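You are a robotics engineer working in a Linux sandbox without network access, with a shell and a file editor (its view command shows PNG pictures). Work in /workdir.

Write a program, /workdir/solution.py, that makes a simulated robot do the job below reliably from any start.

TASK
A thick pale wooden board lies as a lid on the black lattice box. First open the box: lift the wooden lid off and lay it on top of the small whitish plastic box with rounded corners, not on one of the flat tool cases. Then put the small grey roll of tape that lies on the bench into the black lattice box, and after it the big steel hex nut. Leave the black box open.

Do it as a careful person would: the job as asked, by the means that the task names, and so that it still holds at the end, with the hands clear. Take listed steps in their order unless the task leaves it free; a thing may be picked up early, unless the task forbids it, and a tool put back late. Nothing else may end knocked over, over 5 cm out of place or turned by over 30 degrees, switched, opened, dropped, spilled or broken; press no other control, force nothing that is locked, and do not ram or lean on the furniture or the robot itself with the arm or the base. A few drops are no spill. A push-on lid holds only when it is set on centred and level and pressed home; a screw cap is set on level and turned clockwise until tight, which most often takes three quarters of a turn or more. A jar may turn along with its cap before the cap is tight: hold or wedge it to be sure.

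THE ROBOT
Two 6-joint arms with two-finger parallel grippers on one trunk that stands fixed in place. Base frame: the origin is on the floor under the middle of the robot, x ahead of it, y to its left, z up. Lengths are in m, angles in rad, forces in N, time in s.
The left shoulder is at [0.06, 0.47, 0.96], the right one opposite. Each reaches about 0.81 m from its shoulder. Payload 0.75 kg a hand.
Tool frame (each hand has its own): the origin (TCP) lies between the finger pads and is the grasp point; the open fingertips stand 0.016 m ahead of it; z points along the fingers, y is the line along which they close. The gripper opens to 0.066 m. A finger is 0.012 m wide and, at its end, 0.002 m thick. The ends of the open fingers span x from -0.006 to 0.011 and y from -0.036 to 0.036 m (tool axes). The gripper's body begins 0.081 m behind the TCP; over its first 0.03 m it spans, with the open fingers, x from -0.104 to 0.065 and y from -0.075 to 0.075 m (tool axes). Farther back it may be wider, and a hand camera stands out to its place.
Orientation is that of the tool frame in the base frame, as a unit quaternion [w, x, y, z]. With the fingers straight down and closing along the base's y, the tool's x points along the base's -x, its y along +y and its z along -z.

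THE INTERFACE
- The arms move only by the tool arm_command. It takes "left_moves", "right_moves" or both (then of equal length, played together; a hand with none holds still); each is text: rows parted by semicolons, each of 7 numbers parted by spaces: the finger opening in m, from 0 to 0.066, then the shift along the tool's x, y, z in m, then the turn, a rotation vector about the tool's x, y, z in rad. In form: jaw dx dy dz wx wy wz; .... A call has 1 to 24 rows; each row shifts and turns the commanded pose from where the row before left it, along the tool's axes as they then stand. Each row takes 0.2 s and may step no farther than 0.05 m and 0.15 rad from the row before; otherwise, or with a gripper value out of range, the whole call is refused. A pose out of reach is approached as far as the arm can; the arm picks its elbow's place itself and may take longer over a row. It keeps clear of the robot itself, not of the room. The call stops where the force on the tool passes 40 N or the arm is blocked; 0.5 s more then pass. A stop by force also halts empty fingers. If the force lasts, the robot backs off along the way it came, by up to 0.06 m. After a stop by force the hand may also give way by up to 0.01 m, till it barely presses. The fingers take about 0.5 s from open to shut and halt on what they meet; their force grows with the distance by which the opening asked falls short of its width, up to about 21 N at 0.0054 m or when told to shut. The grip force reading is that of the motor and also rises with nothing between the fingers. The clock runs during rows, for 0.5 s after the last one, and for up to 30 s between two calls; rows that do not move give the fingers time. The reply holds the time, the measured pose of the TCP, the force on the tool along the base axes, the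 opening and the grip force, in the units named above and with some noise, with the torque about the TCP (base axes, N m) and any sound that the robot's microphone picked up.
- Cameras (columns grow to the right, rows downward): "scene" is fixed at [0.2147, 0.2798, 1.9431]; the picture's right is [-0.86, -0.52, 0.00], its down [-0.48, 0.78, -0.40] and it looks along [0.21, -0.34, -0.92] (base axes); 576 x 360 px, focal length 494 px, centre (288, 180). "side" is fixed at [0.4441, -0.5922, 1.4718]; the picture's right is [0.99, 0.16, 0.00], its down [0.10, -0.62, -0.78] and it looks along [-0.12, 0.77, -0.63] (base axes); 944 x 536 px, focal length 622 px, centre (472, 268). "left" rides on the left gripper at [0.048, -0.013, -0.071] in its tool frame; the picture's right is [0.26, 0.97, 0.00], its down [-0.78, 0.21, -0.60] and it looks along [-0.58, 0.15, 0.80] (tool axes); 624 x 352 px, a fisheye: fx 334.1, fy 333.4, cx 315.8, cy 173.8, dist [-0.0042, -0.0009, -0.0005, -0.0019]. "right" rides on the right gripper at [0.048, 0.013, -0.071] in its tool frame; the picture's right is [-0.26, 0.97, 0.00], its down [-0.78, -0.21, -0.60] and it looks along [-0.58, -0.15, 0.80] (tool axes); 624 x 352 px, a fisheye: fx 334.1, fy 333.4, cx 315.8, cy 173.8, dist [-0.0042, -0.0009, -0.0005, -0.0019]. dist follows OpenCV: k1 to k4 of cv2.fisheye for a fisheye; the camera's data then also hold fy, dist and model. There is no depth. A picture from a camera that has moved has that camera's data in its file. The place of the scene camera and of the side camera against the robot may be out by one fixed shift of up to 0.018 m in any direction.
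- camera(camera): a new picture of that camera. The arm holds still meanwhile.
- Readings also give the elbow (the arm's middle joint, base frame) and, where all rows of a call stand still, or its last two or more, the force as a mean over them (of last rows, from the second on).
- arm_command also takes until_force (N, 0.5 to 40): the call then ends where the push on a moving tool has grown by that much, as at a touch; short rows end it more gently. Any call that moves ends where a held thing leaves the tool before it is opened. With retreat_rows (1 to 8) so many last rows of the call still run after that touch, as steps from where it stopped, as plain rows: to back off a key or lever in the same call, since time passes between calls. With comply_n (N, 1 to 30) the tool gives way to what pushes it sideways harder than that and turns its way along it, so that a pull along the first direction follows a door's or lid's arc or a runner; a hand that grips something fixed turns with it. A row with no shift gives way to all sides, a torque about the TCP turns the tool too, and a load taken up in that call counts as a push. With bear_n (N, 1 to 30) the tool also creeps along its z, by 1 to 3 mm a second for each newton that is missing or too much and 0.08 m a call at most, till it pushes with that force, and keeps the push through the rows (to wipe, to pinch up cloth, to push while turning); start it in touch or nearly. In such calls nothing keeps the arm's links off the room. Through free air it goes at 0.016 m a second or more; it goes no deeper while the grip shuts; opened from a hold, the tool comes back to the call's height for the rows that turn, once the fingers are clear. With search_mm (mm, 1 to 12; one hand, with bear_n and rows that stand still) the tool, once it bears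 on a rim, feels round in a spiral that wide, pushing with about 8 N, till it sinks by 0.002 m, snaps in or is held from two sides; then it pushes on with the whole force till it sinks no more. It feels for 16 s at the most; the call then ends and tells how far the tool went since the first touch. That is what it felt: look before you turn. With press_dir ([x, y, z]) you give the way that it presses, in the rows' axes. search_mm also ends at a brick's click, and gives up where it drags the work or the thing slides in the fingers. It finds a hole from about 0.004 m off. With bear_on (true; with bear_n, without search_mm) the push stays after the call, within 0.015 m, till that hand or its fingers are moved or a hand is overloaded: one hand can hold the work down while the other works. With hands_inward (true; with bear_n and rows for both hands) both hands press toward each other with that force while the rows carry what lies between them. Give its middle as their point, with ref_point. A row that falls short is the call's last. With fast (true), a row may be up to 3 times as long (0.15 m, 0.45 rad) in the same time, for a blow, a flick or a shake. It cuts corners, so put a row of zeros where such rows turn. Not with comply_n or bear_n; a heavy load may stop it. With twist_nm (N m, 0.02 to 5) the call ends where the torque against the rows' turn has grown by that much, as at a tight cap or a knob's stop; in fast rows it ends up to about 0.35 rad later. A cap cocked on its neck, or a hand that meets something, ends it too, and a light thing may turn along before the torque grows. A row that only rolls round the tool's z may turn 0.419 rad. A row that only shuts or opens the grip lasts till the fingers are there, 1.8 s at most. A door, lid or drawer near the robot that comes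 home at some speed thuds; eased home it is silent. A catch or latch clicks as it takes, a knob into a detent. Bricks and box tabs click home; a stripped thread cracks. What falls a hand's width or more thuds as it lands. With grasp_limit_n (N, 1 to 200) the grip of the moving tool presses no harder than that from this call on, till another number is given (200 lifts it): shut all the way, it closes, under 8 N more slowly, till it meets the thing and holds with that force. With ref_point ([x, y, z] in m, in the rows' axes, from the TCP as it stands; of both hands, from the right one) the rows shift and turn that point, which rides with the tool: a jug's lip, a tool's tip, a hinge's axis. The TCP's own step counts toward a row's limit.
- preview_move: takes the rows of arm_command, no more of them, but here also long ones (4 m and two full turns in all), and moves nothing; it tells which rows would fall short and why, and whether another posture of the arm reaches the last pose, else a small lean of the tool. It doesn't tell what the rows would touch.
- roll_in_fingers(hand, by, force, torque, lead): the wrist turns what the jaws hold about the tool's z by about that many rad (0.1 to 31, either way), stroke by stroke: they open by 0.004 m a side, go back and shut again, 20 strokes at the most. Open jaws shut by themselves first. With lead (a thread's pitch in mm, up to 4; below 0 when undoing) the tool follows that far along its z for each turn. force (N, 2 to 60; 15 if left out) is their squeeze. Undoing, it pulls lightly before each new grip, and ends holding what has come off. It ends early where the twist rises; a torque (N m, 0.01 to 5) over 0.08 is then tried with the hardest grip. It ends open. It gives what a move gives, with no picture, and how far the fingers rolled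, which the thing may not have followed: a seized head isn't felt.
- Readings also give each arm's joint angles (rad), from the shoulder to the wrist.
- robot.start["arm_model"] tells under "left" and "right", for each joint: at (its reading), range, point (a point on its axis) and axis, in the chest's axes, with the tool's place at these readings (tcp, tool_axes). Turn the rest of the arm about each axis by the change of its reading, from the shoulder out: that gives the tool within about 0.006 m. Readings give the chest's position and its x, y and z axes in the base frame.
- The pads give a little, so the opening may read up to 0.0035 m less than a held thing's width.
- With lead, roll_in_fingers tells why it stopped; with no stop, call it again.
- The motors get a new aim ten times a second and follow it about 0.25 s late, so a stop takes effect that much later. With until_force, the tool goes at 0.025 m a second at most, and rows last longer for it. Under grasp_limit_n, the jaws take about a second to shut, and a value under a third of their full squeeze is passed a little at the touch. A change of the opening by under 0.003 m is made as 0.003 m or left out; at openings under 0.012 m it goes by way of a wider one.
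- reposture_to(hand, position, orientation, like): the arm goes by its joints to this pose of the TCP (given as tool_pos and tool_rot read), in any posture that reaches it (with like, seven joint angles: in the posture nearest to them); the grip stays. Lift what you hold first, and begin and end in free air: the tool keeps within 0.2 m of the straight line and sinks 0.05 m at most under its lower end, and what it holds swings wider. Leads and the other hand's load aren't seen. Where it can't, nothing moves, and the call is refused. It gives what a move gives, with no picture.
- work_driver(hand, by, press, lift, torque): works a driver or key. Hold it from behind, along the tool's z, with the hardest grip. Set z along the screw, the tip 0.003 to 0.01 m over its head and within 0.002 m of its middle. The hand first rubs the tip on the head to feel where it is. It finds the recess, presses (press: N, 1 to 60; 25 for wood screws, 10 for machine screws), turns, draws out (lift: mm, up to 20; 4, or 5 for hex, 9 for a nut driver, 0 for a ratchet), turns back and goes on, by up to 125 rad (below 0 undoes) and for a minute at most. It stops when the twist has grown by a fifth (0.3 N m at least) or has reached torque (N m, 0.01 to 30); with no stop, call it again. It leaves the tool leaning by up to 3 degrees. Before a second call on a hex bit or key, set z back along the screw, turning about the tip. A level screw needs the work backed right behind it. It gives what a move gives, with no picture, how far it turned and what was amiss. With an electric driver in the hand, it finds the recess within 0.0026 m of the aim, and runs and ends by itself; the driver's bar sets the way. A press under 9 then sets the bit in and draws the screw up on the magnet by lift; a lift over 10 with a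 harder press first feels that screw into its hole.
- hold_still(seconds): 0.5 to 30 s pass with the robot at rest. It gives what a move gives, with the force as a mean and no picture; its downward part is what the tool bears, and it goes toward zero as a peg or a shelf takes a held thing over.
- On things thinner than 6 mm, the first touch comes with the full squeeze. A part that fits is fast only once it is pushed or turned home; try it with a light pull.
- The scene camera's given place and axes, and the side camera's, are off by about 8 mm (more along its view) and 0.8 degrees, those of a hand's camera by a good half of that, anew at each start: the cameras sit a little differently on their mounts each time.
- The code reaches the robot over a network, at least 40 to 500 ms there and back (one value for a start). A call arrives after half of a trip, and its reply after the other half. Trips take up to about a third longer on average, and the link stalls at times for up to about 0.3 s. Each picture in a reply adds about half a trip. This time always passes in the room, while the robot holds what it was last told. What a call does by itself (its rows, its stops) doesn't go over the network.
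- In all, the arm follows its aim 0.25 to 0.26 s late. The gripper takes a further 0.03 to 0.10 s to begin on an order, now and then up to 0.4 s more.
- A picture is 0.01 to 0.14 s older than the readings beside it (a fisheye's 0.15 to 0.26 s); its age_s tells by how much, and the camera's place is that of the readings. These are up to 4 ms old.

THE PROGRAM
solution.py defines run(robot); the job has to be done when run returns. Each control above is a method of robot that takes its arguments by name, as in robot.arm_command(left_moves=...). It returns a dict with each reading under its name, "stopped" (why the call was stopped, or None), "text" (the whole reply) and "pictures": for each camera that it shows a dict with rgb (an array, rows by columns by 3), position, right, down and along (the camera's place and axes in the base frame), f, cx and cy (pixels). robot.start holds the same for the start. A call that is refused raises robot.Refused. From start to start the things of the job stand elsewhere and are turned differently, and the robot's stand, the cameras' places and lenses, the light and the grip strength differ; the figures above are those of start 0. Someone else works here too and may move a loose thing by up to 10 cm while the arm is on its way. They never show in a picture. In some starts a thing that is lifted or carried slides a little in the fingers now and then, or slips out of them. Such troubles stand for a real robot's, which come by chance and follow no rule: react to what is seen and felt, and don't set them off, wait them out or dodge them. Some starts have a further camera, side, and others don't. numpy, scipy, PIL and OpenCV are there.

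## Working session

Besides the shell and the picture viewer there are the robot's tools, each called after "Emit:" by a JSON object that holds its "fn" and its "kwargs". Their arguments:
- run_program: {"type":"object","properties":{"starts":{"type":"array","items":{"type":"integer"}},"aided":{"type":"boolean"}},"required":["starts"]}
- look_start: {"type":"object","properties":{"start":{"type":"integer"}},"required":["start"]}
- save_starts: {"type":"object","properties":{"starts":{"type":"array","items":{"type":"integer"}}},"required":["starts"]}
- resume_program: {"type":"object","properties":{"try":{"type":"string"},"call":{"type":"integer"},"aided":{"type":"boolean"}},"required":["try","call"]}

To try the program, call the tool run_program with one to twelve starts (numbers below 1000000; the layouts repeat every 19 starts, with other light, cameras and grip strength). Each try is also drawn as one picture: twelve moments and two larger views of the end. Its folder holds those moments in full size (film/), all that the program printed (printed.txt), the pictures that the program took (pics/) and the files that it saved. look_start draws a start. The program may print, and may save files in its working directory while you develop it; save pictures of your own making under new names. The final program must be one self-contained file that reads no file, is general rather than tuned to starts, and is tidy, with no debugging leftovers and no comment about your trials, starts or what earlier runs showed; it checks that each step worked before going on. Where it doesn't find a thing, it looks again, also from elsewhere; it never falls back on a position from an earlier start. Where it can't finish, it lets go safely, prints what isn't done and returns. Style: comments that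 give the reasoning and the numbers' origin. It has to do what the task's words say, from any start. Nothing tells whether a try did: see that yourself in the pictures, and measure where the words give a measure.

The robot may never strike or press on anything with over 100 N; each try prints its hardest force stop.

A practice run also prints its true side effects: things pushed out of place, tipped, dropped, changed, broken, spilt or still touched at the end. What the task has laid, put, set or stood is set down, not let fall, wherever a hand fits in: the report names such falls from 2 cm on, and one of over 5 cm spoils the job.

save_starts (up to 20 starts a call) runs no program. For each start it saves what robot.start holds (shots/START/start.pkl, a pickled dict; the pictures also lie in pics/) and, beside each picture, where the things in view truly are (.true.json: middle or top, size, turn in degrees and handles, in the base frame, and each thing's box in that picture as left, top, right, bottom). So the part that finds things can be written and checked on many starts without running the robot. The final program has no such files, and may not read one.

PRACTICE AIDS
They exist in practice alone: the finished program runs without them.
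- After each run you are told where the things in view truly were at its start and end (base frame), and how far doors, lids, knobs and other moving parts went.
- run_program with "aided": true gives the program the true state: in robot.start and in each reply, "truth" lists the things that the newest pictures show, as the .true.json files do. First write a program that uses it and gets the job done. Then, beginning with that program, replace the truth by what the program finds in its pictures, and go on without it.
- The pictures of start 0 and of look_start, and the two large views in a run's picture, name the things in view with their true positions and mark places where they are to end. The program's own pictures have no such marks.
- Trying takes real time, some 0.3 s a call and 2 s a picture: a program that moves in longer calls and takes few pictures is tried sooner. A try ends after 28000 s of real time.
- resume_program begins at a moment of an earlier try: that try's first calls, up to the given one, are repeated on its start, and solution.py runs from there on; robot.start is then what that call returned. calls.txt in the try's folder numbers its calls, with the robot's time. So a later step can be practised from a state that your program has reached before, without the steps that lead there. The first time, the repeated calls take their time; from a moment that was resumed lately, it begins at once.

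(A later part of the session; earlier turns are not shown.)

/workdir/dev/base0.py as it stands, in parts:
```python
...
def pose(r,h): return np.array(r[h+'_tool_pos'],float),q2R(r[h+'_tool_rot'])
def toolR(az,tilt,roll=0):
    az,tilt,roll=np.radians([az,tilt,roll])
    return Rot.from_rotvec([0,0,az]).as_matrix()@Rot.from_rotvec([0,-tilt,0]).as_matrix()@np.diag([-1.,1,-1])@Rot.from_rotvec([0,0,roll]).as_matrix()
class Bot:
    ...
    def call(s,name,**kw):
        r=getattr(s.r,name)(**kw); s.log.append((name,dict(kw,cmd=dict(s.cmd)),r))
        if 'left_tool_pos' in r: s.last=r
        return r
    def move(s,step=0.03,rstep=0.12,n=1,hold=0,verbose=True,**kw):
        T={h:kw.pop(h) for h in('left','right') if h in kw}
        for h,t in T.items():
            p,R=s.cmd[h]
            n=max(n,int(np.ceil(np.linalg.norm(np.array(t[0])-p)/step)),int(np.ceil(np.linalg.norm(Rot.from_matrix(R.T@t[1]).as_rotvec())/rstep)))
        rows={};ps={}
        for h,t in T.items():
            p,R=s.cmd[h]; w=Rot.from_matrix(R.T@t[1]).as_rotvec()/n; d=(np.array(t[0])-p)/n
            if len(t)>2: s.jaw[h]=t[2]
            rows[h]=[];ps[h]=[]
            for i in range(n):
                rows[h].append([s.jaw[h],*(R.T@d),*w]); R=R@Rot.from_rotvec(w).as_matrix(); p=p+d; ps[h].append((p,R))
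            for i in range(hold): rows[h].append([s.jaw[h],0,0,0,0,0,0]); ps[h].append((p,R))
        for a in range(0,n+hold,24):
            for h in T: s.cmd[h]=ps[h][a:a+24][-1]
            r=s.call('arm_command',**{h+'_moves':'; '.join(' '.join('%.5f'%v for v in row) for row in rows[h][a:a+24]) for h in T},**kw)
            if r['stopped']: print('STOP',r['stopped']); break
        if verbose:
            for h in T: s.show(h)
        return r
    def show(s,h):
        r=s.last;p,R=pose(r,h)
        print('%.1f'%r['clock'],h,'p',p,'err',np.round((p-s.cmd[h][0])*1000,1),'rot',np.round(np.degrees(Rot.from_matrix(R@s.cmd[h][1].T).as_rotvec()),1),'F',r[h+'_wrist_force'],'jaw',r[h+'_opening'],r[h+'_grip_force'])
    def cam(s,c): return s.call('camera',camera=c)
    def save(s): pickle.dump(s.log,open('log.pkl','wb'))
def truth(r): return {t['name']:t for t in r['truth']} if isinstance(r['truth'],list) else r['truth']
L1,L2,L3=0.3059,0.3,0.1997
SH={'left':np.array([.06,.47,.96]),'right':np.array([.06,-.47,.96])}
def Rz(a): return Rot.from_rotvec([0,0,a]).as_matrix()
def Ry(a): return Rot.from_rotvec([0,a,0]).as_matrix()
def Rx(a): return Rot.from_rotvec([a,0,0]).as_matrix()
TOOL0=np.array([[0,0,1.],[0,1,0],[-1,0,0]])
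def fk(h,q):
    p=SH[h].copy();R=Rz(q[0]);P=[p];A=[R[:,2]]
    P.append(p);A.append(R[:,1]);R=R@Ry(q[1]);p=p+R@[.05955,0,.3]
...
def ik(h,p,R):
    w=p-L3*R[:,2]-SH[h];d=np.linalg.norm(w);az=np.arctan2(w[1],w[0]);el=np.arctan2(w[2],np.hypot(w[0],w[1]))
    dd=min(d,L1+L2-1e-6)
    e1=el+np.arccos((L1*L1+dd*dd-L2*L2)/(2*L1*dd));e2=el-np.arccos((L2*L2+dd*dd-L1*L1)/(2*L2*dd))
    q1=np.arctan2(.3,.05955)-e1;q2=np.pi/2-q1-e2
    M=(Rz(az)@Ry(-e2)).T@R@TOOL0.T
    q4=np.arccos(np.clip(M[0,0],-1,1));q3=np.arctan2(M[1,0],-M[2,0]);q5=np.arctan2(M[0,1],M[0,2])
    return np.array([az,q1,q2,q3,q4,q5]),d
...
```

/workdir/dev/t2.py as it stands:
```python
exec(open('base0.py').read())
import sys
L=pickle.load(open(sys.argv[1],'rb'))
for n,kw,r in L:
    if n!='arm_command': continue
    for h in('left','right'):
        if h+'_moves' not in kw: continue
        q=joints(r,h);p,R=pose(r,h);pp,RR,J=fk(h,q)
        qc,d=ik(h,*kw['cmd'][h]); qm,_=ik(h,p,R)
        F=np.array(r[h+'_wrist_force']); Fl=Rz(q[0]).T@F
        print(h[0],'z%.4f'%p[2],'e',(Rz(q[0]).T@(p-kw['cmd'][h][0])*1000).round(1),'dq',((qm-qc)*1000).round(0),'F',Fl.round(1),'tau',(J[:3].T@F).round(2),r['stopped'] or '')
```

```bash
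cd /workdir/dev; grep -v left ../runs/008_start10/printed.txt; python3 t2.py ../runs/008_start10/log.pkl | sed 's/tau.*//'
```

```text
-x corner (array([-0.4462,  1.1233,  0.1996, -0.6331,  1.8832, -1.5591]), np.float64(0.6455804604188423))
[([0.553, 0.104, 0.92], 178.0, 0), ([0.553, 0.104, 0.855], 88.0, 0)]
[([0.547, 0.102, 0.92], -179.0, 0), ([0.553, 0.104, 0.855], 88.0, 0)]
+x corner (array([-0.831 ,  1.1233,  0.1996,  0.6331,  1.8832, -1.5825]), np.float64(0.6455804604188423))
[([0.547, 0.102, 0.92], -179.0, 0), ([0.553, 0.104, 0.855], 88.0, 0)]
[([0.547, 0.102, 0.92], -179.0, 0), ([0.553, 0.104, 0.855], 88.0, 0)]
outer y (array([-0.6386,  0.5158,  1.3075,  0.    ,  0.7074,  1.5708]), np.float64(0.5147167528367956))
[([0.556, 0.105, 0.92], 177.0, 0), ([0.553, 0.104, 0.855], 88.0, 0)]
[([0.555, 0.104, 0.92], 178.0, 0), ([0.553, 0.104, 0.855], 88.0, 0)]
open -x (array([-0.4462,  1.1233,  0.1996, -0.6331,  1.8832, -1.5591]), np.float64(0.6455804604188423))
[([0.558, 0.104, 0.92], 177.0, 0), ([0.553, 0.104, 0.855], 88.0, 0)]
[([0.558, 0.104, 0.92], 177.0, 0), ([0.553, 0.104, 0.855], 88.0, 0)]
l z1.0573 e [-96.8 -24.4  21.3] dq [-104. -118.    0.  212.  144.  290.] F [-5.1 -0.8  0.1] 
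l z0.9624 e [-83.2  -7.9  24.4] dq [ -75. -375.  551.  239. -123.  412.] F [12.5 -1.2 10.1] 
l z0.9631 e [-78.2  -4.4  25.1] dq [ -71. -360.  518.  244. -119.  410.] F [ 9.  -0.9  5.4] 
l z0.9675 e [-75.4  -3.4  29.5] dq [ -68. -344.  476.  238.  -97.  403.] F [-31.1  -0.8  -6.7] 
l z0.9623 e [-79.3   7.7  24.3] dq [ -50. -379.  556.  243. -138.  416.] F [27.7  4.5 14.2] 
l z0.9626 e [-82.9   6.3  24.6] dq [ -54. -408.  607.  249. -166.  419.] F [28.3  4.6 16.2] 
l z0.9621 e [-86.4   7.1  24.1] dq [ -54. -425.  639.  254. -177.  426.] F [25.1  5.3 16.9] 
l z0.9626 e [-83.6  -7.   24.6] dq [ -75. -390.  577.  244. -143.  421.] F [-19.6  -0.5  -2.6] 
l z1.0556 e [-97.  -20.   19.6] dq [ -96. -168.  107.  224.   95.  313.] F [-14.6   0.3  -4. ] 
l z1.0395 e [-78.1 -63.4   3.5] dq [-164. -508.  936.  164. -467. -147.] F [23.2 -0.2  4. ] 
l z0.9632 e [-75.  -41.4  25.2] dq [-127. -602. 1117.  238. -562. -231.] F [ 3.3 -1.9  5.3] 
l z0.9613 e [-75.6 -38.3  23.3] dq [-122. -595. 1112.  240. -557. -226.] F [-18.4  -1.   -1. ] 
l z0.9652 e [-71.  -36.1  27.2] dq [-117. -588. 1084.  232. -556. -211.] F [-20.5  -0.4  -1.1] 
l z0.9573 e [-75.7 -37.4  19.3] dq [-120. -588. 1111.  235. -559. -226.] F [8.9 0.2 3.4] 
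l z0.9531 e [-78.6 -39.5  15.1] dq [-124. -587. 1126.  239. -557. -238.] F [9.7 1.2 2.8] 
l z0.9470 e [-82.3 -40.9   9. ] dq [-128. -587. 1150.  247. -561. -251.] F [14.1  0.4  1. ] 
l z0.9493 e [-79.3 -41.   11.3] dq [-128. -587. 1140.  245. -566. -243.] F [-9.4 -0.2 -4.8] 
l z1.0350 e [-79.5 -62.5  -1. ] dq [-166. -508.  959.  178. -476. -159.] F [ 0.8  0.8 -7.2] 
l z1.0504 e [-95.9 -35.1  17.2] dq [ -49. -396.  562.  -27. -276.  370.] F [-12.7  -0.7  -4.9] 
l z1.0527 e [-96.9 -34.7  19.6] dq [ -55. -405.  569.   -9. -269.  354.] F [-15.1  -1.3  -4.7] 
l z0.9634 e [-81.4 -11.1  28.3] dq [  -4. -324.  461. -106. -241.  485.] F [ 2.8 -1.1  6.5] 
l z0.9604 e [-81.5 -10.8  25.3] dq [  -2. -318.  460. -118. -239.  502.] F [-14.6   0.1  -1.2] 
l z0.9633 e [-78.1  -9.5  28.2] dq [   2. -314.  445. -133. -233.  519.] F [-16.2  -0.6  -1.4] 
l z0.9567 e [-81.3  -4.7  21.6] dq [   7. -312.  463. -109. -246.  494.] F [13.8  1.9  4.2] 
l z0.9546 e [-83.6  -6.3  19.5] dq [   1. -317.  478.  -87. -259.  470.] F [11.2  1.9  5.3] 
l z0.9487 e [-88.3  -9.5  13.6] dq [  -7. -318.  495.  -73. -261.  455.] F [9.8 1.4 1. ] 
l z0.9540 e [-85.  -13.3  18.9] dq [  -9. -317.  477.  -98. -247.  480.] F [-11.7  -1.3  -3.5] 
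l z1.0340 e [-92.9 -31.6   0.9] dq [ -49. -363.  561.  -14. -262.  367.] F [ 1.1  1.3 -8. ] 
l z1.0519 e [-106.6  -26.6   16. ] dq [ -125.  -904.  1456.   161. -1187.  4799.] F [-11.6  -1.6  -5.6] 
l z1.0546 e [-107.   -27.6   18.6] dq [ -114.  -901.  1446.   127. -1205.  4695.] F [-12.7  -1.6  -5.6] 
l z0.9808 e [-86.9 -91.6  42.8] dq [ -249.  -942.  1565.    60. -1359.  4603.] F [1.9 1.  6.1] 
l z0.9617 e [ -96.8 -107.6   23.7] dq [ -279.  -943.  1618.    63. -1380.  4594.] F [17.5  1.1 -0.7] 
l z0.9624 e [-105.2 -125.5   24.4] dq [ -314.  -978.  1662.    92. -1394.  4533.] F [16.6  1.1 -2.9] 
l z0.9761 e [-91.  -95.6  38.1] dq [ -258.  -949.  1589.    65. -1373.  4600.] F [-14.9  -1.5  -1.7] 
l z0.9756 e [-87.3 -82.8  37.6] dq [ -237.  -934.  1567.    71. -1363.  4598.] F [-15.2  -1.6  -2. ] 
l z0.9755 e [-76.1 -68.1  37.5] dq [ -211.  -897.  1514.    76. -1346.  4610.] F [-15.4  -2.3  -1.7] 
l z0.9627 e [-92.7 -96.   24.7] dq [ -262.  -929.  1591.    96. -1368.  4554.] F [16.9  1.8 -3. ] 
l z1.0400 e [-111.   -35.5    4. ] dq [ -137.  -894.  1465.   178. -1209.  4626.] F [ 1.9 -0.4 -7.6] 
```

```bash
cd /workdir/dev; python3 -c "
import pickle
L=pickle.load(open('../runs/008_start10/log.pkl','rb'))
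for n,kw,r in L[1:3]: print([k for k in r if k not in L[0][2]], r['stopped'], r['text'][r['text'].find('right_elbow'):])
"
cat > e6.py <<'E'
def run(robot):
    b=Bot(robot)
    try:
        T=truth(robot.start); c=np.array(T['shelf board']['centre'])
        def tr():
            r=b.cam('scene'); t=truth(r); print([(t[k]['centre'],t[k]['yaw'],t[k]['tilt']) for k in('shelf board','plastic basket')])
            return np.array(t['shelf board']['centre'])
        h='left'
        tip=np.array([c[0],c[1],.94]); x=np.array([1.,0,0]); z=np.array([0,0,1.])
        for name,R,jaw,off in (('-x corner',toolR(-70,35,165),0.0,[-.005,0,.016]),('outer y',toolR(-70,35,90),0.0,[0,0,.016]),('+x corner',toolR(-70,35),0.0,[.005,0,.016]),('vertical',toolR(-70,0),0.0,[0,0,.016])):
            print(name,ik(h,tip-R@off,R))
            p0=tip-R@off
            if name[0]=='-': b.move(left=(p0+.12*z,toolR(-70,35,80),jaw),verbose=False)
            b.move(left=(p0+.08*z,R,jaw),verbose=False)
            b.move(left=(p0-.015*z,R),step=.015,hold=1)
            for a in (.015,.03,0,-.015,-.03):
                b.move(left=(p0-.015*z+a*x,R),step=.005)
                if abs(a)==.03: tr()
            b.move(left=(p0+.08*z+a*x,R),verbose=False)
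    finally: b.save()
E
cat base0.py e6.py > ../solution.py
```

```text
['left hand out of reach, approached as far as the arm can', "left joints allow a turn about the tool's z of"] None right_elbow: [0.124, -0.3602, 1.238]
left joints allow a turn about the tool's z of: [4.363, -1.745]
chest position: [-0.0001, -0.0002, 0.9601]
chest axes: [[1.0, 0.0, 0.0], [0.0, 1.0, 0.0], [0.0, 0.0, 1.0]]
["left joints allow a turn about the tool's z of"] None right_elbow: [0.1232, -0.36, 1.2379]
left joints allow a turn about the tool's z of: [4.189, -1.92]
chest position: [-0.0003, -0.0002, 0.9601]
chest axes: [[1.0, 0.0, 0.0002], [0.0, 1.0, 0.0], [-0.0002, 0.0, 1.0]]
```

Emit:
{"fn": "run_program", "kwargs": {"starts": [16], "aided": true}}

```text
start 16: the program ran to its end; ended at 60 s after 41 calls; force stops 0; side effects: none; picture: runs/009_start16/film.png
truly, at the start (base frame, m): shelf board middle [0.47, 0.18, 0.92], turned 90.0 degrees; screw assortment box middle [0.454, -0.052, 0.855], turned 8.0 degrees; tape roll middle [0.34, 0.05, 0.827], turned 0.0 degrees; plastic basket middle [0.47, 0.18, 0.855], turned 0.0 degrees; hex nut middle [0.408, 0.054, 0.816], turned 86.0 degrees; bundled rag middle [0.309, -0.03, 0.827], turned 0.0 degrees; screwdriver middle [0.284, -0.161, 0.821], turned 80.0 degrees; pump guide sheet middle [0.301, 0.264, 0.81], its own corners [[0.246, 0.17, 0.81], [0.366, 0.177, 0.81], [0.355, 0.357, 0.81], [0.235, 0.35, 0.811]], 100% lying open; hex bolt middle [0.298, 0.392, 0.817], turned 30.0 degrees; work glove middle [0.499, 0.328, 0.824], turned 92.0 degrees; heater guide sheet middle [0.67, -0.12, 0.97], its own corners [[0.769, -0.212, 0.97], [0.781, -0.043, 0.97], [0.571, -0.028, 0.97], [0.559, -0.197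, 0.97]], 100% lying open; cardboard box middle [0.385, -0.4, 0.91], turned 2.0 degrees; work glove middle [0.377, 0.533, 0.852], turned 100.0 degrees; cardboard box middle [0.67, -0.12, 0.89], turned 0.0 degrees; work glove middle [0.358, 0.528, 0.824], turned 70.0 degrees
truly, at the end (base frame, m): shelf board middle [0.47, 0.18, 0.92], turned 90.0 degrees; screw assortment box middle [0.454, -0.052, 0.855], turned 8.0 degrees; tape roll middle [0.34, 0.05, 0.827], turned 0.0 degrees; plastic basket middle [0.47, 0.18, 0.855], turned 0.0 degrees; hex nut middle [0.408, 0.054, 0.816], turned 86.0 degrees; bundled rag middle [0.309, -0.03, 0.827], turned 0.0 degrees; screwdriver middle [0.284, -0.161, 0.821], turned 80.0 degrees; work glove middle [0.499, 0.328, 0.824], turned 92.0 degrees; pump guide sheet middle [0.301, 0.264, 0.81], its own corners [[0.246, 0.17, 0.81], [0.366, 0.177, 0.81], [0.355, 0.357, 0.81], [0.235, 0.35, 0.811]], 100% lying open; screwdriver middle [0.71, 0.088, 0.821], turned -81.0 degrees; heater guide sheet middle [0.67, -0.12, 0.97], its own corners [[0.769, -0.212, 0.97], [0.781, -0.043, 0.97], [0.571, -0.028, 0.97], [0.559, -0.197, 0.97]], 100% lying open; tap set case middle [0.782, 0.301, 0.95], turned 87.0 degrees; cardboard box middle [0.385, -0.4, 0.91], turned 2.0 degrees; hex bolt middle [0.298, 0.392, 0.817], turned 30.0 degrees; pliers middle [0.711, 0.131, 0.815], turned -78.0 degrees; driver bit case middle [0.781, 0.302, 0.9], turned 92.0 degrees
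 [-27.  -14.7  82.1] rot [-6.3 22.5 35.9] F [-6.5, 2.6, -3.8] jaw 0.0 24.7
25.6 left p [0.4652 0.1823 1.0207] err [-31.7  -6.3  82.6] rot [-6.8 22.1 35.8] F [-16.5, 6.8, -5.5] jaw 0.0 24.7
[([0.47, 0.18, 0.92], 90.0, 0), ([0.47, 0.18, 0.855], 0.0, 0)]
27.6 left p [0.449  0.1651 1.0192] err [-17.9 -23.5  81.1] rot [-5.8 23.  36. ] F [17.9, -9.6, 3.0] jaw 0.0 24.6
28.8 left p [0.4379 0.1572 1.0263] err [-14.  -31.4  88.2] rot [-5.8 22.9 35.9] F [17.3, -9.8, 2.8] jaw 0.0 24.6
30.3 left p [0.4261 0.1488 1.0323] err [-10.8 -39.8  94.2] rot [-5.8 22.9 35.9] F [17.1, -10.4, 3.6] jaw 0.0 24.6
[([0.47, 0.18, 0.92], 90.0, 0), ([0.47, 0.18, 0.855], 0.0, 0)]
+x corner (array([-0.4485,  0.2535,  1.7142, -0.5912,  0.8021,  1.1111]), np.float64(0.43956974787979736))
37.8 left p [0.4522 0.1644 1.0217] err [-16.1 -20.4  80.7] rot [-5.5 23.3 36.4] F [19.0, -9.6, 3.4] jaw 0.0 25.0
39.2 left p [0.4588 0.1721 1.0224] err [-24.5 -12.7  81.4] rot [-6.1 22.7 35.9] F [-2.7, 0.8, -1.7] jaw 0.0 24.9
40.6 left p [0.4689 0.1809 1.0232] err [-29.4  -3.9  82.2] rot [-6.8 22.2 36. ] F [-15.9, 5.8, -5.6] jaw 0.0 25.0
[([0.47, 0.18, 0.92], 90.0, 0), ([0.47, 0.18, 0.855], 0.0, 0)]
42.9 left p [0.4528 0.1638 1.0212] err [-15.5 -21.   80.2] rot [-5.7 23.4 35.9] F [18.2, -9.1, 3.2] jaw 0.0 24.8
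44.3 left p [0.4417 0.1558 1.0273] err [-11.6 -29.   86.3] rot [-5.6 23.2 36. ] F [17.7, -9.3, 3.3] jaw 0.0 24.5
45.8 left p [0.4304 0.1473 1.032 ] err [ -7.9 -37.5  91. ] rot [-5.6 23.2 36.1] F [15.5, -8.4, 1.9] jaw 0.0 24.3
[([0.47, 0.18, 0.92], 90.0, 0), ([0.47, 0.18, 0.855], 0.0, 0)]
vertical (array([-0.6156,  0.5338,  1.1449,  0.    ,  1.4629,  0.6061]), np.float64(0.538979118333911))
51.2 left p [0.4642 0.1464 1.0178] err [ -5.8 -33.6  76.8] rot [-14.9  15.3  38.9] F [27.7, -15.0, 7.8] jaw 0.0 25.0
52.6 left p [0.4711 0.1539 1.0227] err [-13.9 -26.1  81.7] rot [-15.8  14.9  38.6] F [-15.7, 7.0, -8.7] jaw 0.0 24.8
53.9 left p [0.4819 0.1627 1.0259] err [-18.1 -17.3  84.9] rot [-16.4  14.2  38.4] F [-24.6, 11.7, -9.2] jaw 0.0 24.5
[([0.47, 0.18, 0.92], 90.0, 0), ([0.47, 0.18, 0.855], 0.0, 0)]
55.8 left p [0.4644 0.1466 1.0183] err [ -5.6 -33.4  77.3] rot [-15.1  15.6  38.5] F [26.2, -14.4, 8.0] jaw 0.0 24.8
57.1 left p [0.4533 0.1369 1.0232] err [ -1.7 -43.1  82.2] rot [-15.1  15.6  38.5] F [24.6, -13.9, 6.8] jaw 0.0 24.6
58.3 left p [0.4419 0.1282 1.0283] err [  1.9 -51.8  87.3] rot [-15.1  15.5  38.5] F [23.7, -14.4, 6.8] jaw 0.0 24.4
[([0.47, 0.18, 0.92], 90.0, 0), ([0.47, 0.18, 0.855], 0.0, 0)]
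```

```bash
cd /workdir/dev; head -22 ../runs/009_start16/printed.txt | sed 's/rot.*F/F/; s/jaw.*//'
```

```text
-x corner (array([-0.446 ,  0.2561,  1.7107, -0.5916,  0.8041, -2.2903]), np.float64(0.4402848160039104))
8.7 left p [0.4587 0.1758 1.0292] err [-10.7  -9.5  88.3] F [8.0, -2.2, 6.4] 
9.9 left p [0.4621 0.1779 1.0258] err [-22.3  -7.4  84.9] F [-16.1, 8.0, -5.1] 
11.1 left p [0.4698 0.1818 1.0227] err [-29.6  -3.5  81.8] F [-16.2, 6.5, -5.8] 
[([0.47, 0.18, 0.92], 90.0, 0), ([0.47, 0.18, 0.855], 0.0, 0)]
13.3 left p [0.4526 0.1642 1.0205] err [-16.8 -21.1  79.6] F [17.9, -9.0, 2.7] 
14.7 left p [0.4419 0.1562 1.0266] err [-12.5 -29.1  85.7] F [18.2, -9.7, 4.1] 
16.2 left p [0.431  0.1478 1.0324] err [ -8.4 -37.5  91.5] F [15.1, -8.6, 1.7] 
[([0.47, 0.18, 0.92], 90.0, 0), ([0.47, 0.18, 0.855], 0.0, 0)]
outer y (array([-0.4414,  0.2484,  1.7321, -0.6007,  0.7951,  2.6994]), np.float64(0.43580995583994914))
22.9 left p [0.4483 0.1658 1.0194] err [-18.6 -22.8  81.3] F [17.9, -9.1, 3.9] 
24.3 left p [0.4549 0.1739 1.0202] err [-27.  -14.7  82.1] F [-6.5, 2.6, -3.8] 
25.6 left p [0.4652 0.1823 1.0207] err [-31.7  -6.3  82.6] F [-16.5, 6.8, -5.5] 
[([0.47, 0.18, 0.92], 90.0, 0), ([0.47, 0.18, 0.855], 0.0, 0)]
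27.6 left p [0.449  0.1651 1.0192] err [-17.9 -23.5  81.1] F [17.9, -9.6, 3.0] 
28.8 left p [0.4379 0.1572 1.0263] err [-14.  -31.4  88.2] F [17.3, -9.8, 2.8] 
30.3 left p [0.4261 0.1488 1.0323] err [-10.8 -39.8  94.2] F [17.1, -10.4, 3.6] 
[([0.47, 0.18, 0.92], 90.0, 0), ([0.47, 0.18, 0.855], 0.0, 0)]
+x corner (array([-0.4485,  0.2535,  1.7142, -0.5912,  0.8021,  1.1111]), np.float64(0.43956974787979736))
37.8 left p [0.4522 0.1644 1.0217] err [-16.1 -20.4  80.7] F [19.0, -9.6, 3.4] 
39.2 left p [0.4588 0.1721 1.0224] err [-24.5 -12.7  81.4] F [-2.7, 0.8, -1.7] 
40.6 left p [0.4689 0.1809 1.0232] err [-29.4  -3.9  82.2] F [-15.9, 5.8, -5.6] 
```

```bash
cd /workdir/dev; python3 - <<'E'
s=open('base0.py').read()
a=s.index("    def move(s"); b=s.index("    def show(s")
new='''    def move(s,step=0.03,rstep=0.12,n=1,hold=0,verbose=True,**kw):
        T={h:kw.pop(h) for h in('left','right') if h in kw}
        Q={}
        for h,t in T.items():
            p,R=s.cmd[h]; q0,_=ik(h,p,R); q1,d=ik(h,np.array(t[0]),t[1]); Q[h]=(q0,q1)
            assert d<.602 and abs(q1[3])<3 and abs(q1[5])<3 and q1[4]<2.15,(q1,d)
            Rs=[fk(h,q0+(q1-q0)*u)[1] for u in np.linspace(0,1,21)]
            turn=20*max(np.linalg.norm(Rot.from_matrix(A.T@B).as_rotvec()) for A,B in zip(Rs,Rs[1:]))
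            n=max(n,int(np.ceil(np.linalg.norm(np.array(t[0])-p)/step)),int(np.ceil(turn/rstep)))
            if len(t)>2: s.jaw[h]=t[2]
        P={h:[(s.cmd[h][0]+(np.array(t[0])-s.cmd[h][0])*u,fk(h,Q[h][0]+(Q[h][1]-Q[h][0])*u)[1]) for u in list(np.arange(1,n+1)/n)+[1]*hold] for h,t in T.items()}
        return s.path(P,verbose=verbose,**kw)
    def path(s,P,verbose=True,**kw):
        n=len(next(iter(P.values())))
        for a in range(0,n,24):
            m={}
            for h in P:
                rows=[]
                for w in P[h][a:a+24]:
                    p,R=s.cmd[h]
                    if len(w)>2: s.jaw[h]=w[2]
                    rows.append([s.jaw[h],*(R.T@(w[0]-p)),*Rot.from_matrix(R.T@w[1]).as_rotvec()]); s.cmd[h]=w[:2]
                m[h+'_moves']='; '.join(' '.join('%.5f'%v for v in row) for row in rows)
            r=s.call('arm_command',**m,**kw)
            odd={k:v for k,v in r.items() if k not in s.r.start and 'allow' not in k}
            if odd: print('ODD',odd)
            if r['stopped']:
                print('STOP',r['stopped'])
                for h in P: s.cmd[h]=pose(r,h)
                break
        if verbose:
            for h in P: s.show(h)
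        return r
'''
open('base0.py','w').write(s[:a]+new+s[b:])
E
sed -i "/if name\[0\]=='-'/d" e6.py; cat base0.py e6.py > ../solution.py
```

```text
(no output)
```

Emit:
{"fn": "run_program", "kwargs": {"starts": [16], "aided": true}}

```text
start 16: the program ran to its end; ended at 67 s after 41 calls; force stops 0; side effects: none; picture: runs/010_start16/film.png
truly, at the start (base frame, m): shelf board middle [0.47, 0.18, 0.92], turned 90.0 degrees; screw assortment box middle [0.454, -0.052, 0.855], turned 8.0 degrees; tape roll middle [0.34, 0.05, 0.827], turned 0.0 degrees; plastic basket middle [0.47, 0.18, 0.855], turned 0.0 degrees; hex nut middle [0.408, 0.054, 0.816], turned 86.0 degrees; bundled rag middle [0.309, -0.03, 0.827], turned 0.0 degrees; screwdriver middle [0.284, -0.161, 0.821], turned 80.0 degrees; pump guide sheet middle [0.301, 0.264, 0.81], its own corners [[0.246, 0.17, 0.81], [0.366, 0.177, 0.81], [0.355, 0.357, 0.81], [0.235, 0.35, 0.811]], 100% lying open; hex bolt middle [0.298, 0.392, 0.817], turned 30.0 degrees; work glove middle [0.499, 0.328, 0.824], turned 92.0 degrees; heater guide sheet middle [0.67, -0.12, 0.97], its own corners [[0.769, -0.212, 0.97], [0.781, -0.043, 0.97], [0.571, -0.028, 0.97], [0.559, -0.197, 0.97]], 100% lying open; cardboard box middle [0.385, -0.4, 0.91], turned 2.0 degrees; work glove middle [0.377, 0.533, 0.852], turned 100.0 degrees; cardboard box middle [0.67, -0.12, 0.89], turned 0.0 degrees; work glove middle [0.358, 0.528, 0.824], turned 70.0 degrees
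truly, at the end (base frame, m): shelf board middle [0.378, 0.189, 0.92], turned 91.0 degrees; screw assortment box middle [0.454, -0.052, 0.855], turned 8.0 degrees; tape roll middle [0.34, 0.05, 0.827], turned 0.0 degrees; plastic basket middle [0.47, 0.18, 0.855], turned 0.0 degrees; hex nut middle [0.408, 0.054, 0.816], turned 86.0 degrees; work glove middle [0.499, 0.328, 0.824], turned 92.0 degrees; bundled rag middle [0.309, -0.03, 0.827], turned 0.0 degrees; pump guide sheet middle [0.301, 0.264, 0.81], its own corners [[0.246, 0.17, 0.81], [0.366, 0.177, 0.81], [0.355, 0.357, 0.81], [0.235, 0.35, 0.811]], 100% lying open; screwdriver middle [0.284, -0.161, 0.821], turned 80.0 degrees; screwdriver middle [0.71, 0.088, 0.821], turned -81.0 degrees; hex bolt middle [0.298, 0.392, 0.817], turned 30.0 degrees; pliers middle [0.711, 0.131, 0.815], turned -78.0 degrees; tap set case middle [0.782, 0.301, 0.95], turned 87.0 degrees; driver bit case middle [0.781, 0.302, 0.9], turned 92.0 degrees; work glove middle [0.377, 0.533, 0.852], turned 100.0 degrees; heater guide sheet middle [0.67, -0.12, 0.97], its own corners [[0.769, -0.212, 0.97], [0.781, -0.043, 0.97], [0.571, -0.028, 0.97], [0.559, -0.197, 0.97]], 100% lying open
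0] jaw 0.0 24.8
30.1 left p [0.4786 0.1838 0.954 ] err [-3.3 -4.8 15.9] rot [-1.4 -1.2 -0.6] F [-18.6, 6.5, 7.4] jaw 0.0 24.7
31.3 left p [0.493  0.1824 0.954 ] err [-3.9 -6.2 15.9] rot [-1.4 -1.2 -0.9] F [-19.4, 5.6, 7.8] jaw 0.0 24.5
[([0.468, 0.177, 0.92], 90.0, 0), ([0.47, 0.18, 0.855], 0.0, 0)]
33.3 left p [0.4771 0.1887 0.954 ] err [10.2  0.1 15.9] rot [-1.5 -1.9  0.6] F [19.8, -5.2, 13.3] jaw 0.0 24.4
34.9 left p [0.4627 0.19   0.954 ] err [10.8  1.4 15.9] rot [-1.6 -2.   0.7] F [19.8, -5.9, 14.1] jaw 0.0 25.2
36.1 left p [0.4478 0.19   0.9544] err [10.9  1.4 16.3] rot [-1.6 -2.2  0.5] F [19.3, -4.7, 14.4] jaw 0.0 24.8
[([0.428, 0.183, 0.92], 91.0, 0), ([0.47, 0.18, 0.855], 0.0, 0)]
+x corner (array([-0.4485,  0.2535,  1.7142, -0.5912,  0.8021,  1.1111]), np.float64(0.43956974787979736))
43.6 left p [0.4701 0.1829 0.9589] err [ 1.8 -1.9 17.9] rot [-1.3 -1.2 -0.2] F [2.1, 1.9, 14.8] jaw 0.0 25.0
45.0 left p [0.4793 0.1798 0.9586] err [-4.  -5.  17.6] rot [-1.4 -0.9 -0.6] F [-19.0, 7.0, 8.1] jaw 0.0 24.9
46.4 left p [0.4932 0.1782 0.9585] err [-5.1 -6.6 17.5] rot [-1.4 -0.9 -0.7] F [-18.7, 6.4, 8.6] jaw 0.0 24.2
[([0.446, 0.18, 0.92], 90.0, 0), ([0.47, 0.18, 0.855], 0.0, 0)]
48.6 left p [0.4781 0.1848 0.9588] err [ 9.8  0.  17.8] rot [-1.6 -1.9  0.8] F [20.0, -6.7, 14.7] jaw 0.0 24.7
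50.1 left p [0.4643 0.1855 0.9588] err [11.   0.7 17.8] rot [-1.5 -2.   0.8] F [20.0, -5.7, 15.1] jaw 0.0 25.0
51.5 left p [0.4496 0.1856 0.9589] err [11.3  0.8 17.9] rot [-1.6 -2.   0.9] F [20.2, -5.8, 15.8] jaw 0.0 25.3
[([0.406, 0.185, 0.92], 91.0, 0), ([0.47, 0.18, 0.855], 0.0, 0)]
vertical (array([-0.6156,  0.5338,  1.1449,  0.    ,  1.4629,  0.6061]), np.float64(0.538979118333911))
57.2 left p [0.4717 0.1806 0.9558] err [ 1.7  0.6 14.8] rot [-1.1 -0.8  0. ] F [11.4, -7.9, 20.2] jaw 0.0 24.8
58.6 left p [0.4808 0.1761 0.9558] err [-4.2 -3.9 14.8] rot [-0.8 -0.7 -0.2] F [-24.0, 13.0, 5.3] jaw 0.0 24.7
60.1 left p [0.4955 0.1746 0.9558] err [-4.5 -5.4 14.8] rot [-0.8 -0.7 -0.4] F [-24.2, 12.6, 4.1] jaw 0.0 24.7
[([0.422, 0.185, 0.92], 87.0, 0), ([0.47, 0.18, 0.855], 0.0, 0)]
62.3 left p [0.4796 0.1827 0.956 ] err [ 9.6  2.7 15. ] rot [-1.1 -2.   0.1] F [23.6, -11.4, 18.8] jaw 0.0 24.8
63.7 left p [0.4657 0.1835 0.9561] err [10.7  3.5 15.1] rot [-0.9 -2.1  0.1] F [23.1, -10.3, 19.7] jaw 0.0 24.6
65.2 left p [0.4509 0.1837 0.9561] err [10.9  3.7 15.1] rot [-1.  -2.   0.2] F [21.5, -10.0, 19.3] jaw 0.0 24.5
[([0.378, 0.189, 0.92], 91.0, 0), ([0.47, 0.18, 0.855], 0.0, 0)]
```

```bash
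cd /workdir/dev; head -16 ../runs/010_start16/printed.txt | sed 's/rot.*F/F/; s/jaw.*//'
```

```text
-x corner (array([-0.446 ,  0.2561,  1.7107, -0.5916,  0.8041, -2.2903]), np.float64(0.4402848160039104))
7.1 left p [0.4713 0.1831 0.955 ] err [ 1.9 -2.2 14.1] F [4.4, -0.3, 14.0] 
8.5 left p [0.4801 0.1807 0.9548] err [-4.3 -4.6 13.9] F [-17.7, 6.4, 6.7] 
10.0 left p [0.4952 0.1796 0.9549] err [-4.2 -5.7 14. ] F [-18.9, 6.7, 6.9] 
[([0.487, 0.176, 0.92], 90.0, 0), ([0.47, 0.18, 0.855], 0.0, 0)]
12.2 left p [0.4796 0.1854 0.955 ] err [10.2  0.1 14.1] F [20.6, -6.6, 13.7] 
13.6 left p [0.4654 0.1857 0.9551] err [11.   0.4 14.2] F [19.9, -5.2, 13.3] 
15.1 left p [0.4508 0.1861 0.9551] err [11.4  0.8 14.2] F [20.0, -5.4, 14.2] 
[([0.451, 0.181, 0.92], 91.0, 0), ([0.47, 0.18, 0.855], 0.0, 0)]
outer y (array([-0.4414,  0.2484,  1.7321, -0.6007,  0.7951,  2.6994]), np.float64(0.43580995583994914))
28.6 left p [0.4684 0.1874 0.954 ] err [ 1.5 -1.2 15.9] F [3.4, 0.1, 14.0] 
30.1 left p [0.4786 0.1838 0.954 ] err [-3.3 -4.8 15.9] F [-18.6, 6.5, 7.4] 
31.3 left p [0.493  0.1824 0.954 ] err [-3.9 -6.2 15.9] F [-19.4, 5.6, 7.8] 
[([0.468, 0.177, 0.92], 90.0, 0), ([0.47, 0.18, 0.855], 0.0, 0)]
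33.3 left p [0.4771 0.1887 0.954 ] err [10.2  0.1 15.9] F [19.8, -5.2, 13.3] 
34.9 left p [0.4627 0.19   0.954 ] err [10.8  1.4 15.9] F [19.8, -5.9, 14.1] 
```

```bash
cd /workdir/dev; cat > e7.py <<'E'
def run(robot):
    b=Bot(robot)
    try:
        def tr():
            r=b.cam('side'); t=truth(r); print([(t[k]['centre'],t[k]['yaw'],t[k]['tilt']) for k in('shelf board','plastic basket')])
            return np.array(t['shelf board']['centre'])
        c=tr(); x=np.array([1.,0,0]); z=np.array([0,0,1.])
        R=toolR(0,84,90); p=c+[-.07+.028-.016,0,.002]
        print(ik('left',p,R))
        b.move(left=(p-.06*x+.12*z,R,.066))
        b.move(left=(p-.06*x-.004*z,R))
        b.cam('left')
        b.move(left=(p,R),step=.01)
        b.cam('left'); tr()
        b.move(left=(p,R,0.0),hold=4)
        b.cam('left'); tr()
        for u in (.02,.04,.07,.1):
            b.move(left=(p+u*z,R),step=.007); tr()
        b.cam('left')
        b.call('hold_still',seconds=5); b.show('left'); tr()
    finally: b.save()
E
cat base0.py e7.py > ../solution.py; tail -2 ../runs/010_start16/calls.txt
```

```text
40 65.3 s camera
41 66.8 s arm_command
```

Emit:
{"fn": "resume_program", "kwargs": {"try": "010_start16", "call": 41, "aided": true}}

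```text
start 16: the program ran to its end; ended at 90 s after 21 calls; force stops 0; side effects: shelf board is still touched; picture: runs/011_start16/film.png
truly, at the start (base frame, m): shelf board middle [0.47, 0.18, 0.92], turned 90.0 degrees; screw assortment box middle [0.454, -0.052, 0.855], turned 8.0 degrees; tape roll middle [0.34, 0.05, 0.827], turned 0.0 degrees; plastic basket middle [0.47, 0.18, 0.855], turned 0.0 degrees; hex nut middle [0.408, 0.054, 0.816], turned 86.0 degrees; bundled rag middle [0.309, -0.03, 0.827], turned 0.0 degrees; screwdriver middle [0.284, -0.161, 0.821], turned 80.0 degrees; pump guide sheet middle [0.301, 0.264, 0.81], its own corners [[0.246, 0.17, 0.81], [0.366, 0.177, 0.81], [0.355, 0.357, 0.81], [0.235, 0.35, 0.811]], 100% lying open; hex bolt middle [0.298, 0.392, 0.817], turned 30.0 degrees; work glove middle [0.499, 0.328, 0.824], turned 92.0 degrees; heater guide sheet middle [0.67, -0.12, 0.97], its own corners [[0.769, -0.212, 0.97], [0.781, -0.043, 0.97], [0.571, -0.028, 0.97], [0.559, -0.197, 0.97]], 100% lying open; cardboard box middle [0.385, -0.4, 0.91], turned 2.0 degrees; work glove middle [0.377, 0.533, 0.852], turned 100.0 degrees; cardboard box middle [0.67, -0.12, 0.89], turned 0.0 degrees; work glove middle [0.358, 0.528, 0.824], turned 70.0 degrees
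truly, at the end (base frame, m): shelf board middle [0.381, 0.194, 1.005], turned 92.0 degrees; screw assortment box middle [0.454, -0.052, 0.855], turned 8.0 degrees; tape roll middle [0.34, 0.05, 0.827], turned 0.0 degrees; plastic basket middle [0.47, 0.18, 0.855], turned 0.0 degrees; hex nut middle [0.408, 0.054, 0.816], turned 86.0 degrees; pump guide sheet middle [0.301, 0.264, 0.81], its own corners [[0.246, 0.17, 0.81], [0.366, 0.177, 0.81], [0.355, 0.357, 0.81], [0.235, 0.35, 0.811]], 100% lying open; bundled rag middle [0.309, -0.03, 0.827], turned 0.0 degrees; screwdriver middle [0.284, -0.161, 0.821], turned 80.0 degrees; hex bolt middle [0.298, 0.392, 0.817], turned 30.0 degrees; work glove middle [0.499, 0.328, 0.824], turned 92.0 degrees; work glove middle [0.377, 0.533, 0.852], turned 100.0 degrees; work glove middle [0.358, 0.528, 0.824], turned 70.0 degrees; screwdriver middle [0.71, 0.088, 0.821], turned -81.0 degrees; heater guide sheet middle [0.67, -0.12, 0.97], its own corners [[0.769, -0.212, 0.97], [0.781, -0.043, 0.97], [0.571, -0.028, 0.97], [0.559, -0.197, 0.97]], 100% lying open; cardboard box middle [0.385, -0.4, 0.91], turned 2.0 degrees; cardboard box middle [0.67, -0.12, 0.89], turned 0.0 degrees
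[([0.378, 0.189, 0.92], 91.0, 0), ([0.47, 0.18, 0.855], 0.0, 0)]
(array([-1.3557,  0.377 ,  2.3465,  1.7255,  1.3881, -1.1557]), np.float64(0.28813800322878474))
71.4 left p [0.2605 0.1859 1.0439] err [ 0.5 -3.1  1.9] rot [ 0.4 -0.8  0.8] F [-0.2, -14.3, -4.6] jaw 0.0658 0.1
73.0 left p [0.2606 0.1844 0.9298] err [ 0.6 -4.6 11.8] rot [-1.  -1.2  0.1] F [-1.6, -1.5, 5.4] jaw 0.0658 0.0
75.3 left p [0.3198 0.188  0.9296] err [-0.2 -1.   7.6] rot [-0.6 -0.9  0.1] F [-4.4, 11.7, 4.8] jaw 0.0658 0.7
[([0.379, 0.189, 0.92], 91.0, 0), ([0.47, 0.18, 0.855], 0.0, 0)]
ODD {'left_mean force': [-3.92, 9.43, 2.41], 'right_mean force': [0.02, 0.38, 0.16]}
77.5 left p [0.321  0.1877 0.928 ] err [ 1.  -1.3  6. ] rot [-0.1 -0.6  0.1] F [-3.6, 8.6, 1.8] jaw 0.04 33.0
[([0.382, 0.19, 0.926], 91.0, 5), ([0.47, 0.18, 0.855], 0.0, 0)]
79.0 left p [0.3207 0.1896 0.9308] err [  0.7   0.6 -11.2] rot [2.3 0.5 0.5] F [1.5, -4.9, -22.8] jaw 0.0397 32.3
[([0.381, 0.192, 0.928], 92.0, 6), ([0.47, 0.18, 0.855], 0.0, 0)]
80.5 left p [0.3206 0.1899 0.9504] err [  0.6   0.9 -11.6] rot [2.5 0.6 0.5] F [-0.2, -2.9, -20.8] jaw 0.0397 32.4
[([0.381, 0.193, 0.947], 92.0, 6), ([0.47, 0.18, 0.855], 0.0, 0)]
82.3 left p [0.3204 0.1909 0.979 ] err [  0.4   1.9 -13. ] rot [2.7 0.7 0.6] F [-0.4, 0.8, -21.2] jaw 0.0397 32.5
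[([0.381, 0.195, 0.975], 92.0, 7), ([0.47, 0.18, 0.855], 0.0, 0)]
84.2 left p [0.3202 0.1906 1.0081] err [  0.2   1.6 -13.9] rot [2.7 0.8 0.7] F [0.0, -0.2, -21.8] jaw 0.0397 31.8
[([0.381, 0.195, 1.003], 92.0, 7), ([0.47, 0.18, 0.855], 0.0, 0)]
90.1 left p [0.3201 0.1893 1.01  ] err [  0.1   0.3 -12. ] rot [2.3 0.8 0.6] F [0.5, -4.5, -19.9] jaw 0.0397 32.0
[([0.381, 0.194, 1.005], 92.0, 7), ([0.47, 0.18, 0.855], 0.0, 0)]
```

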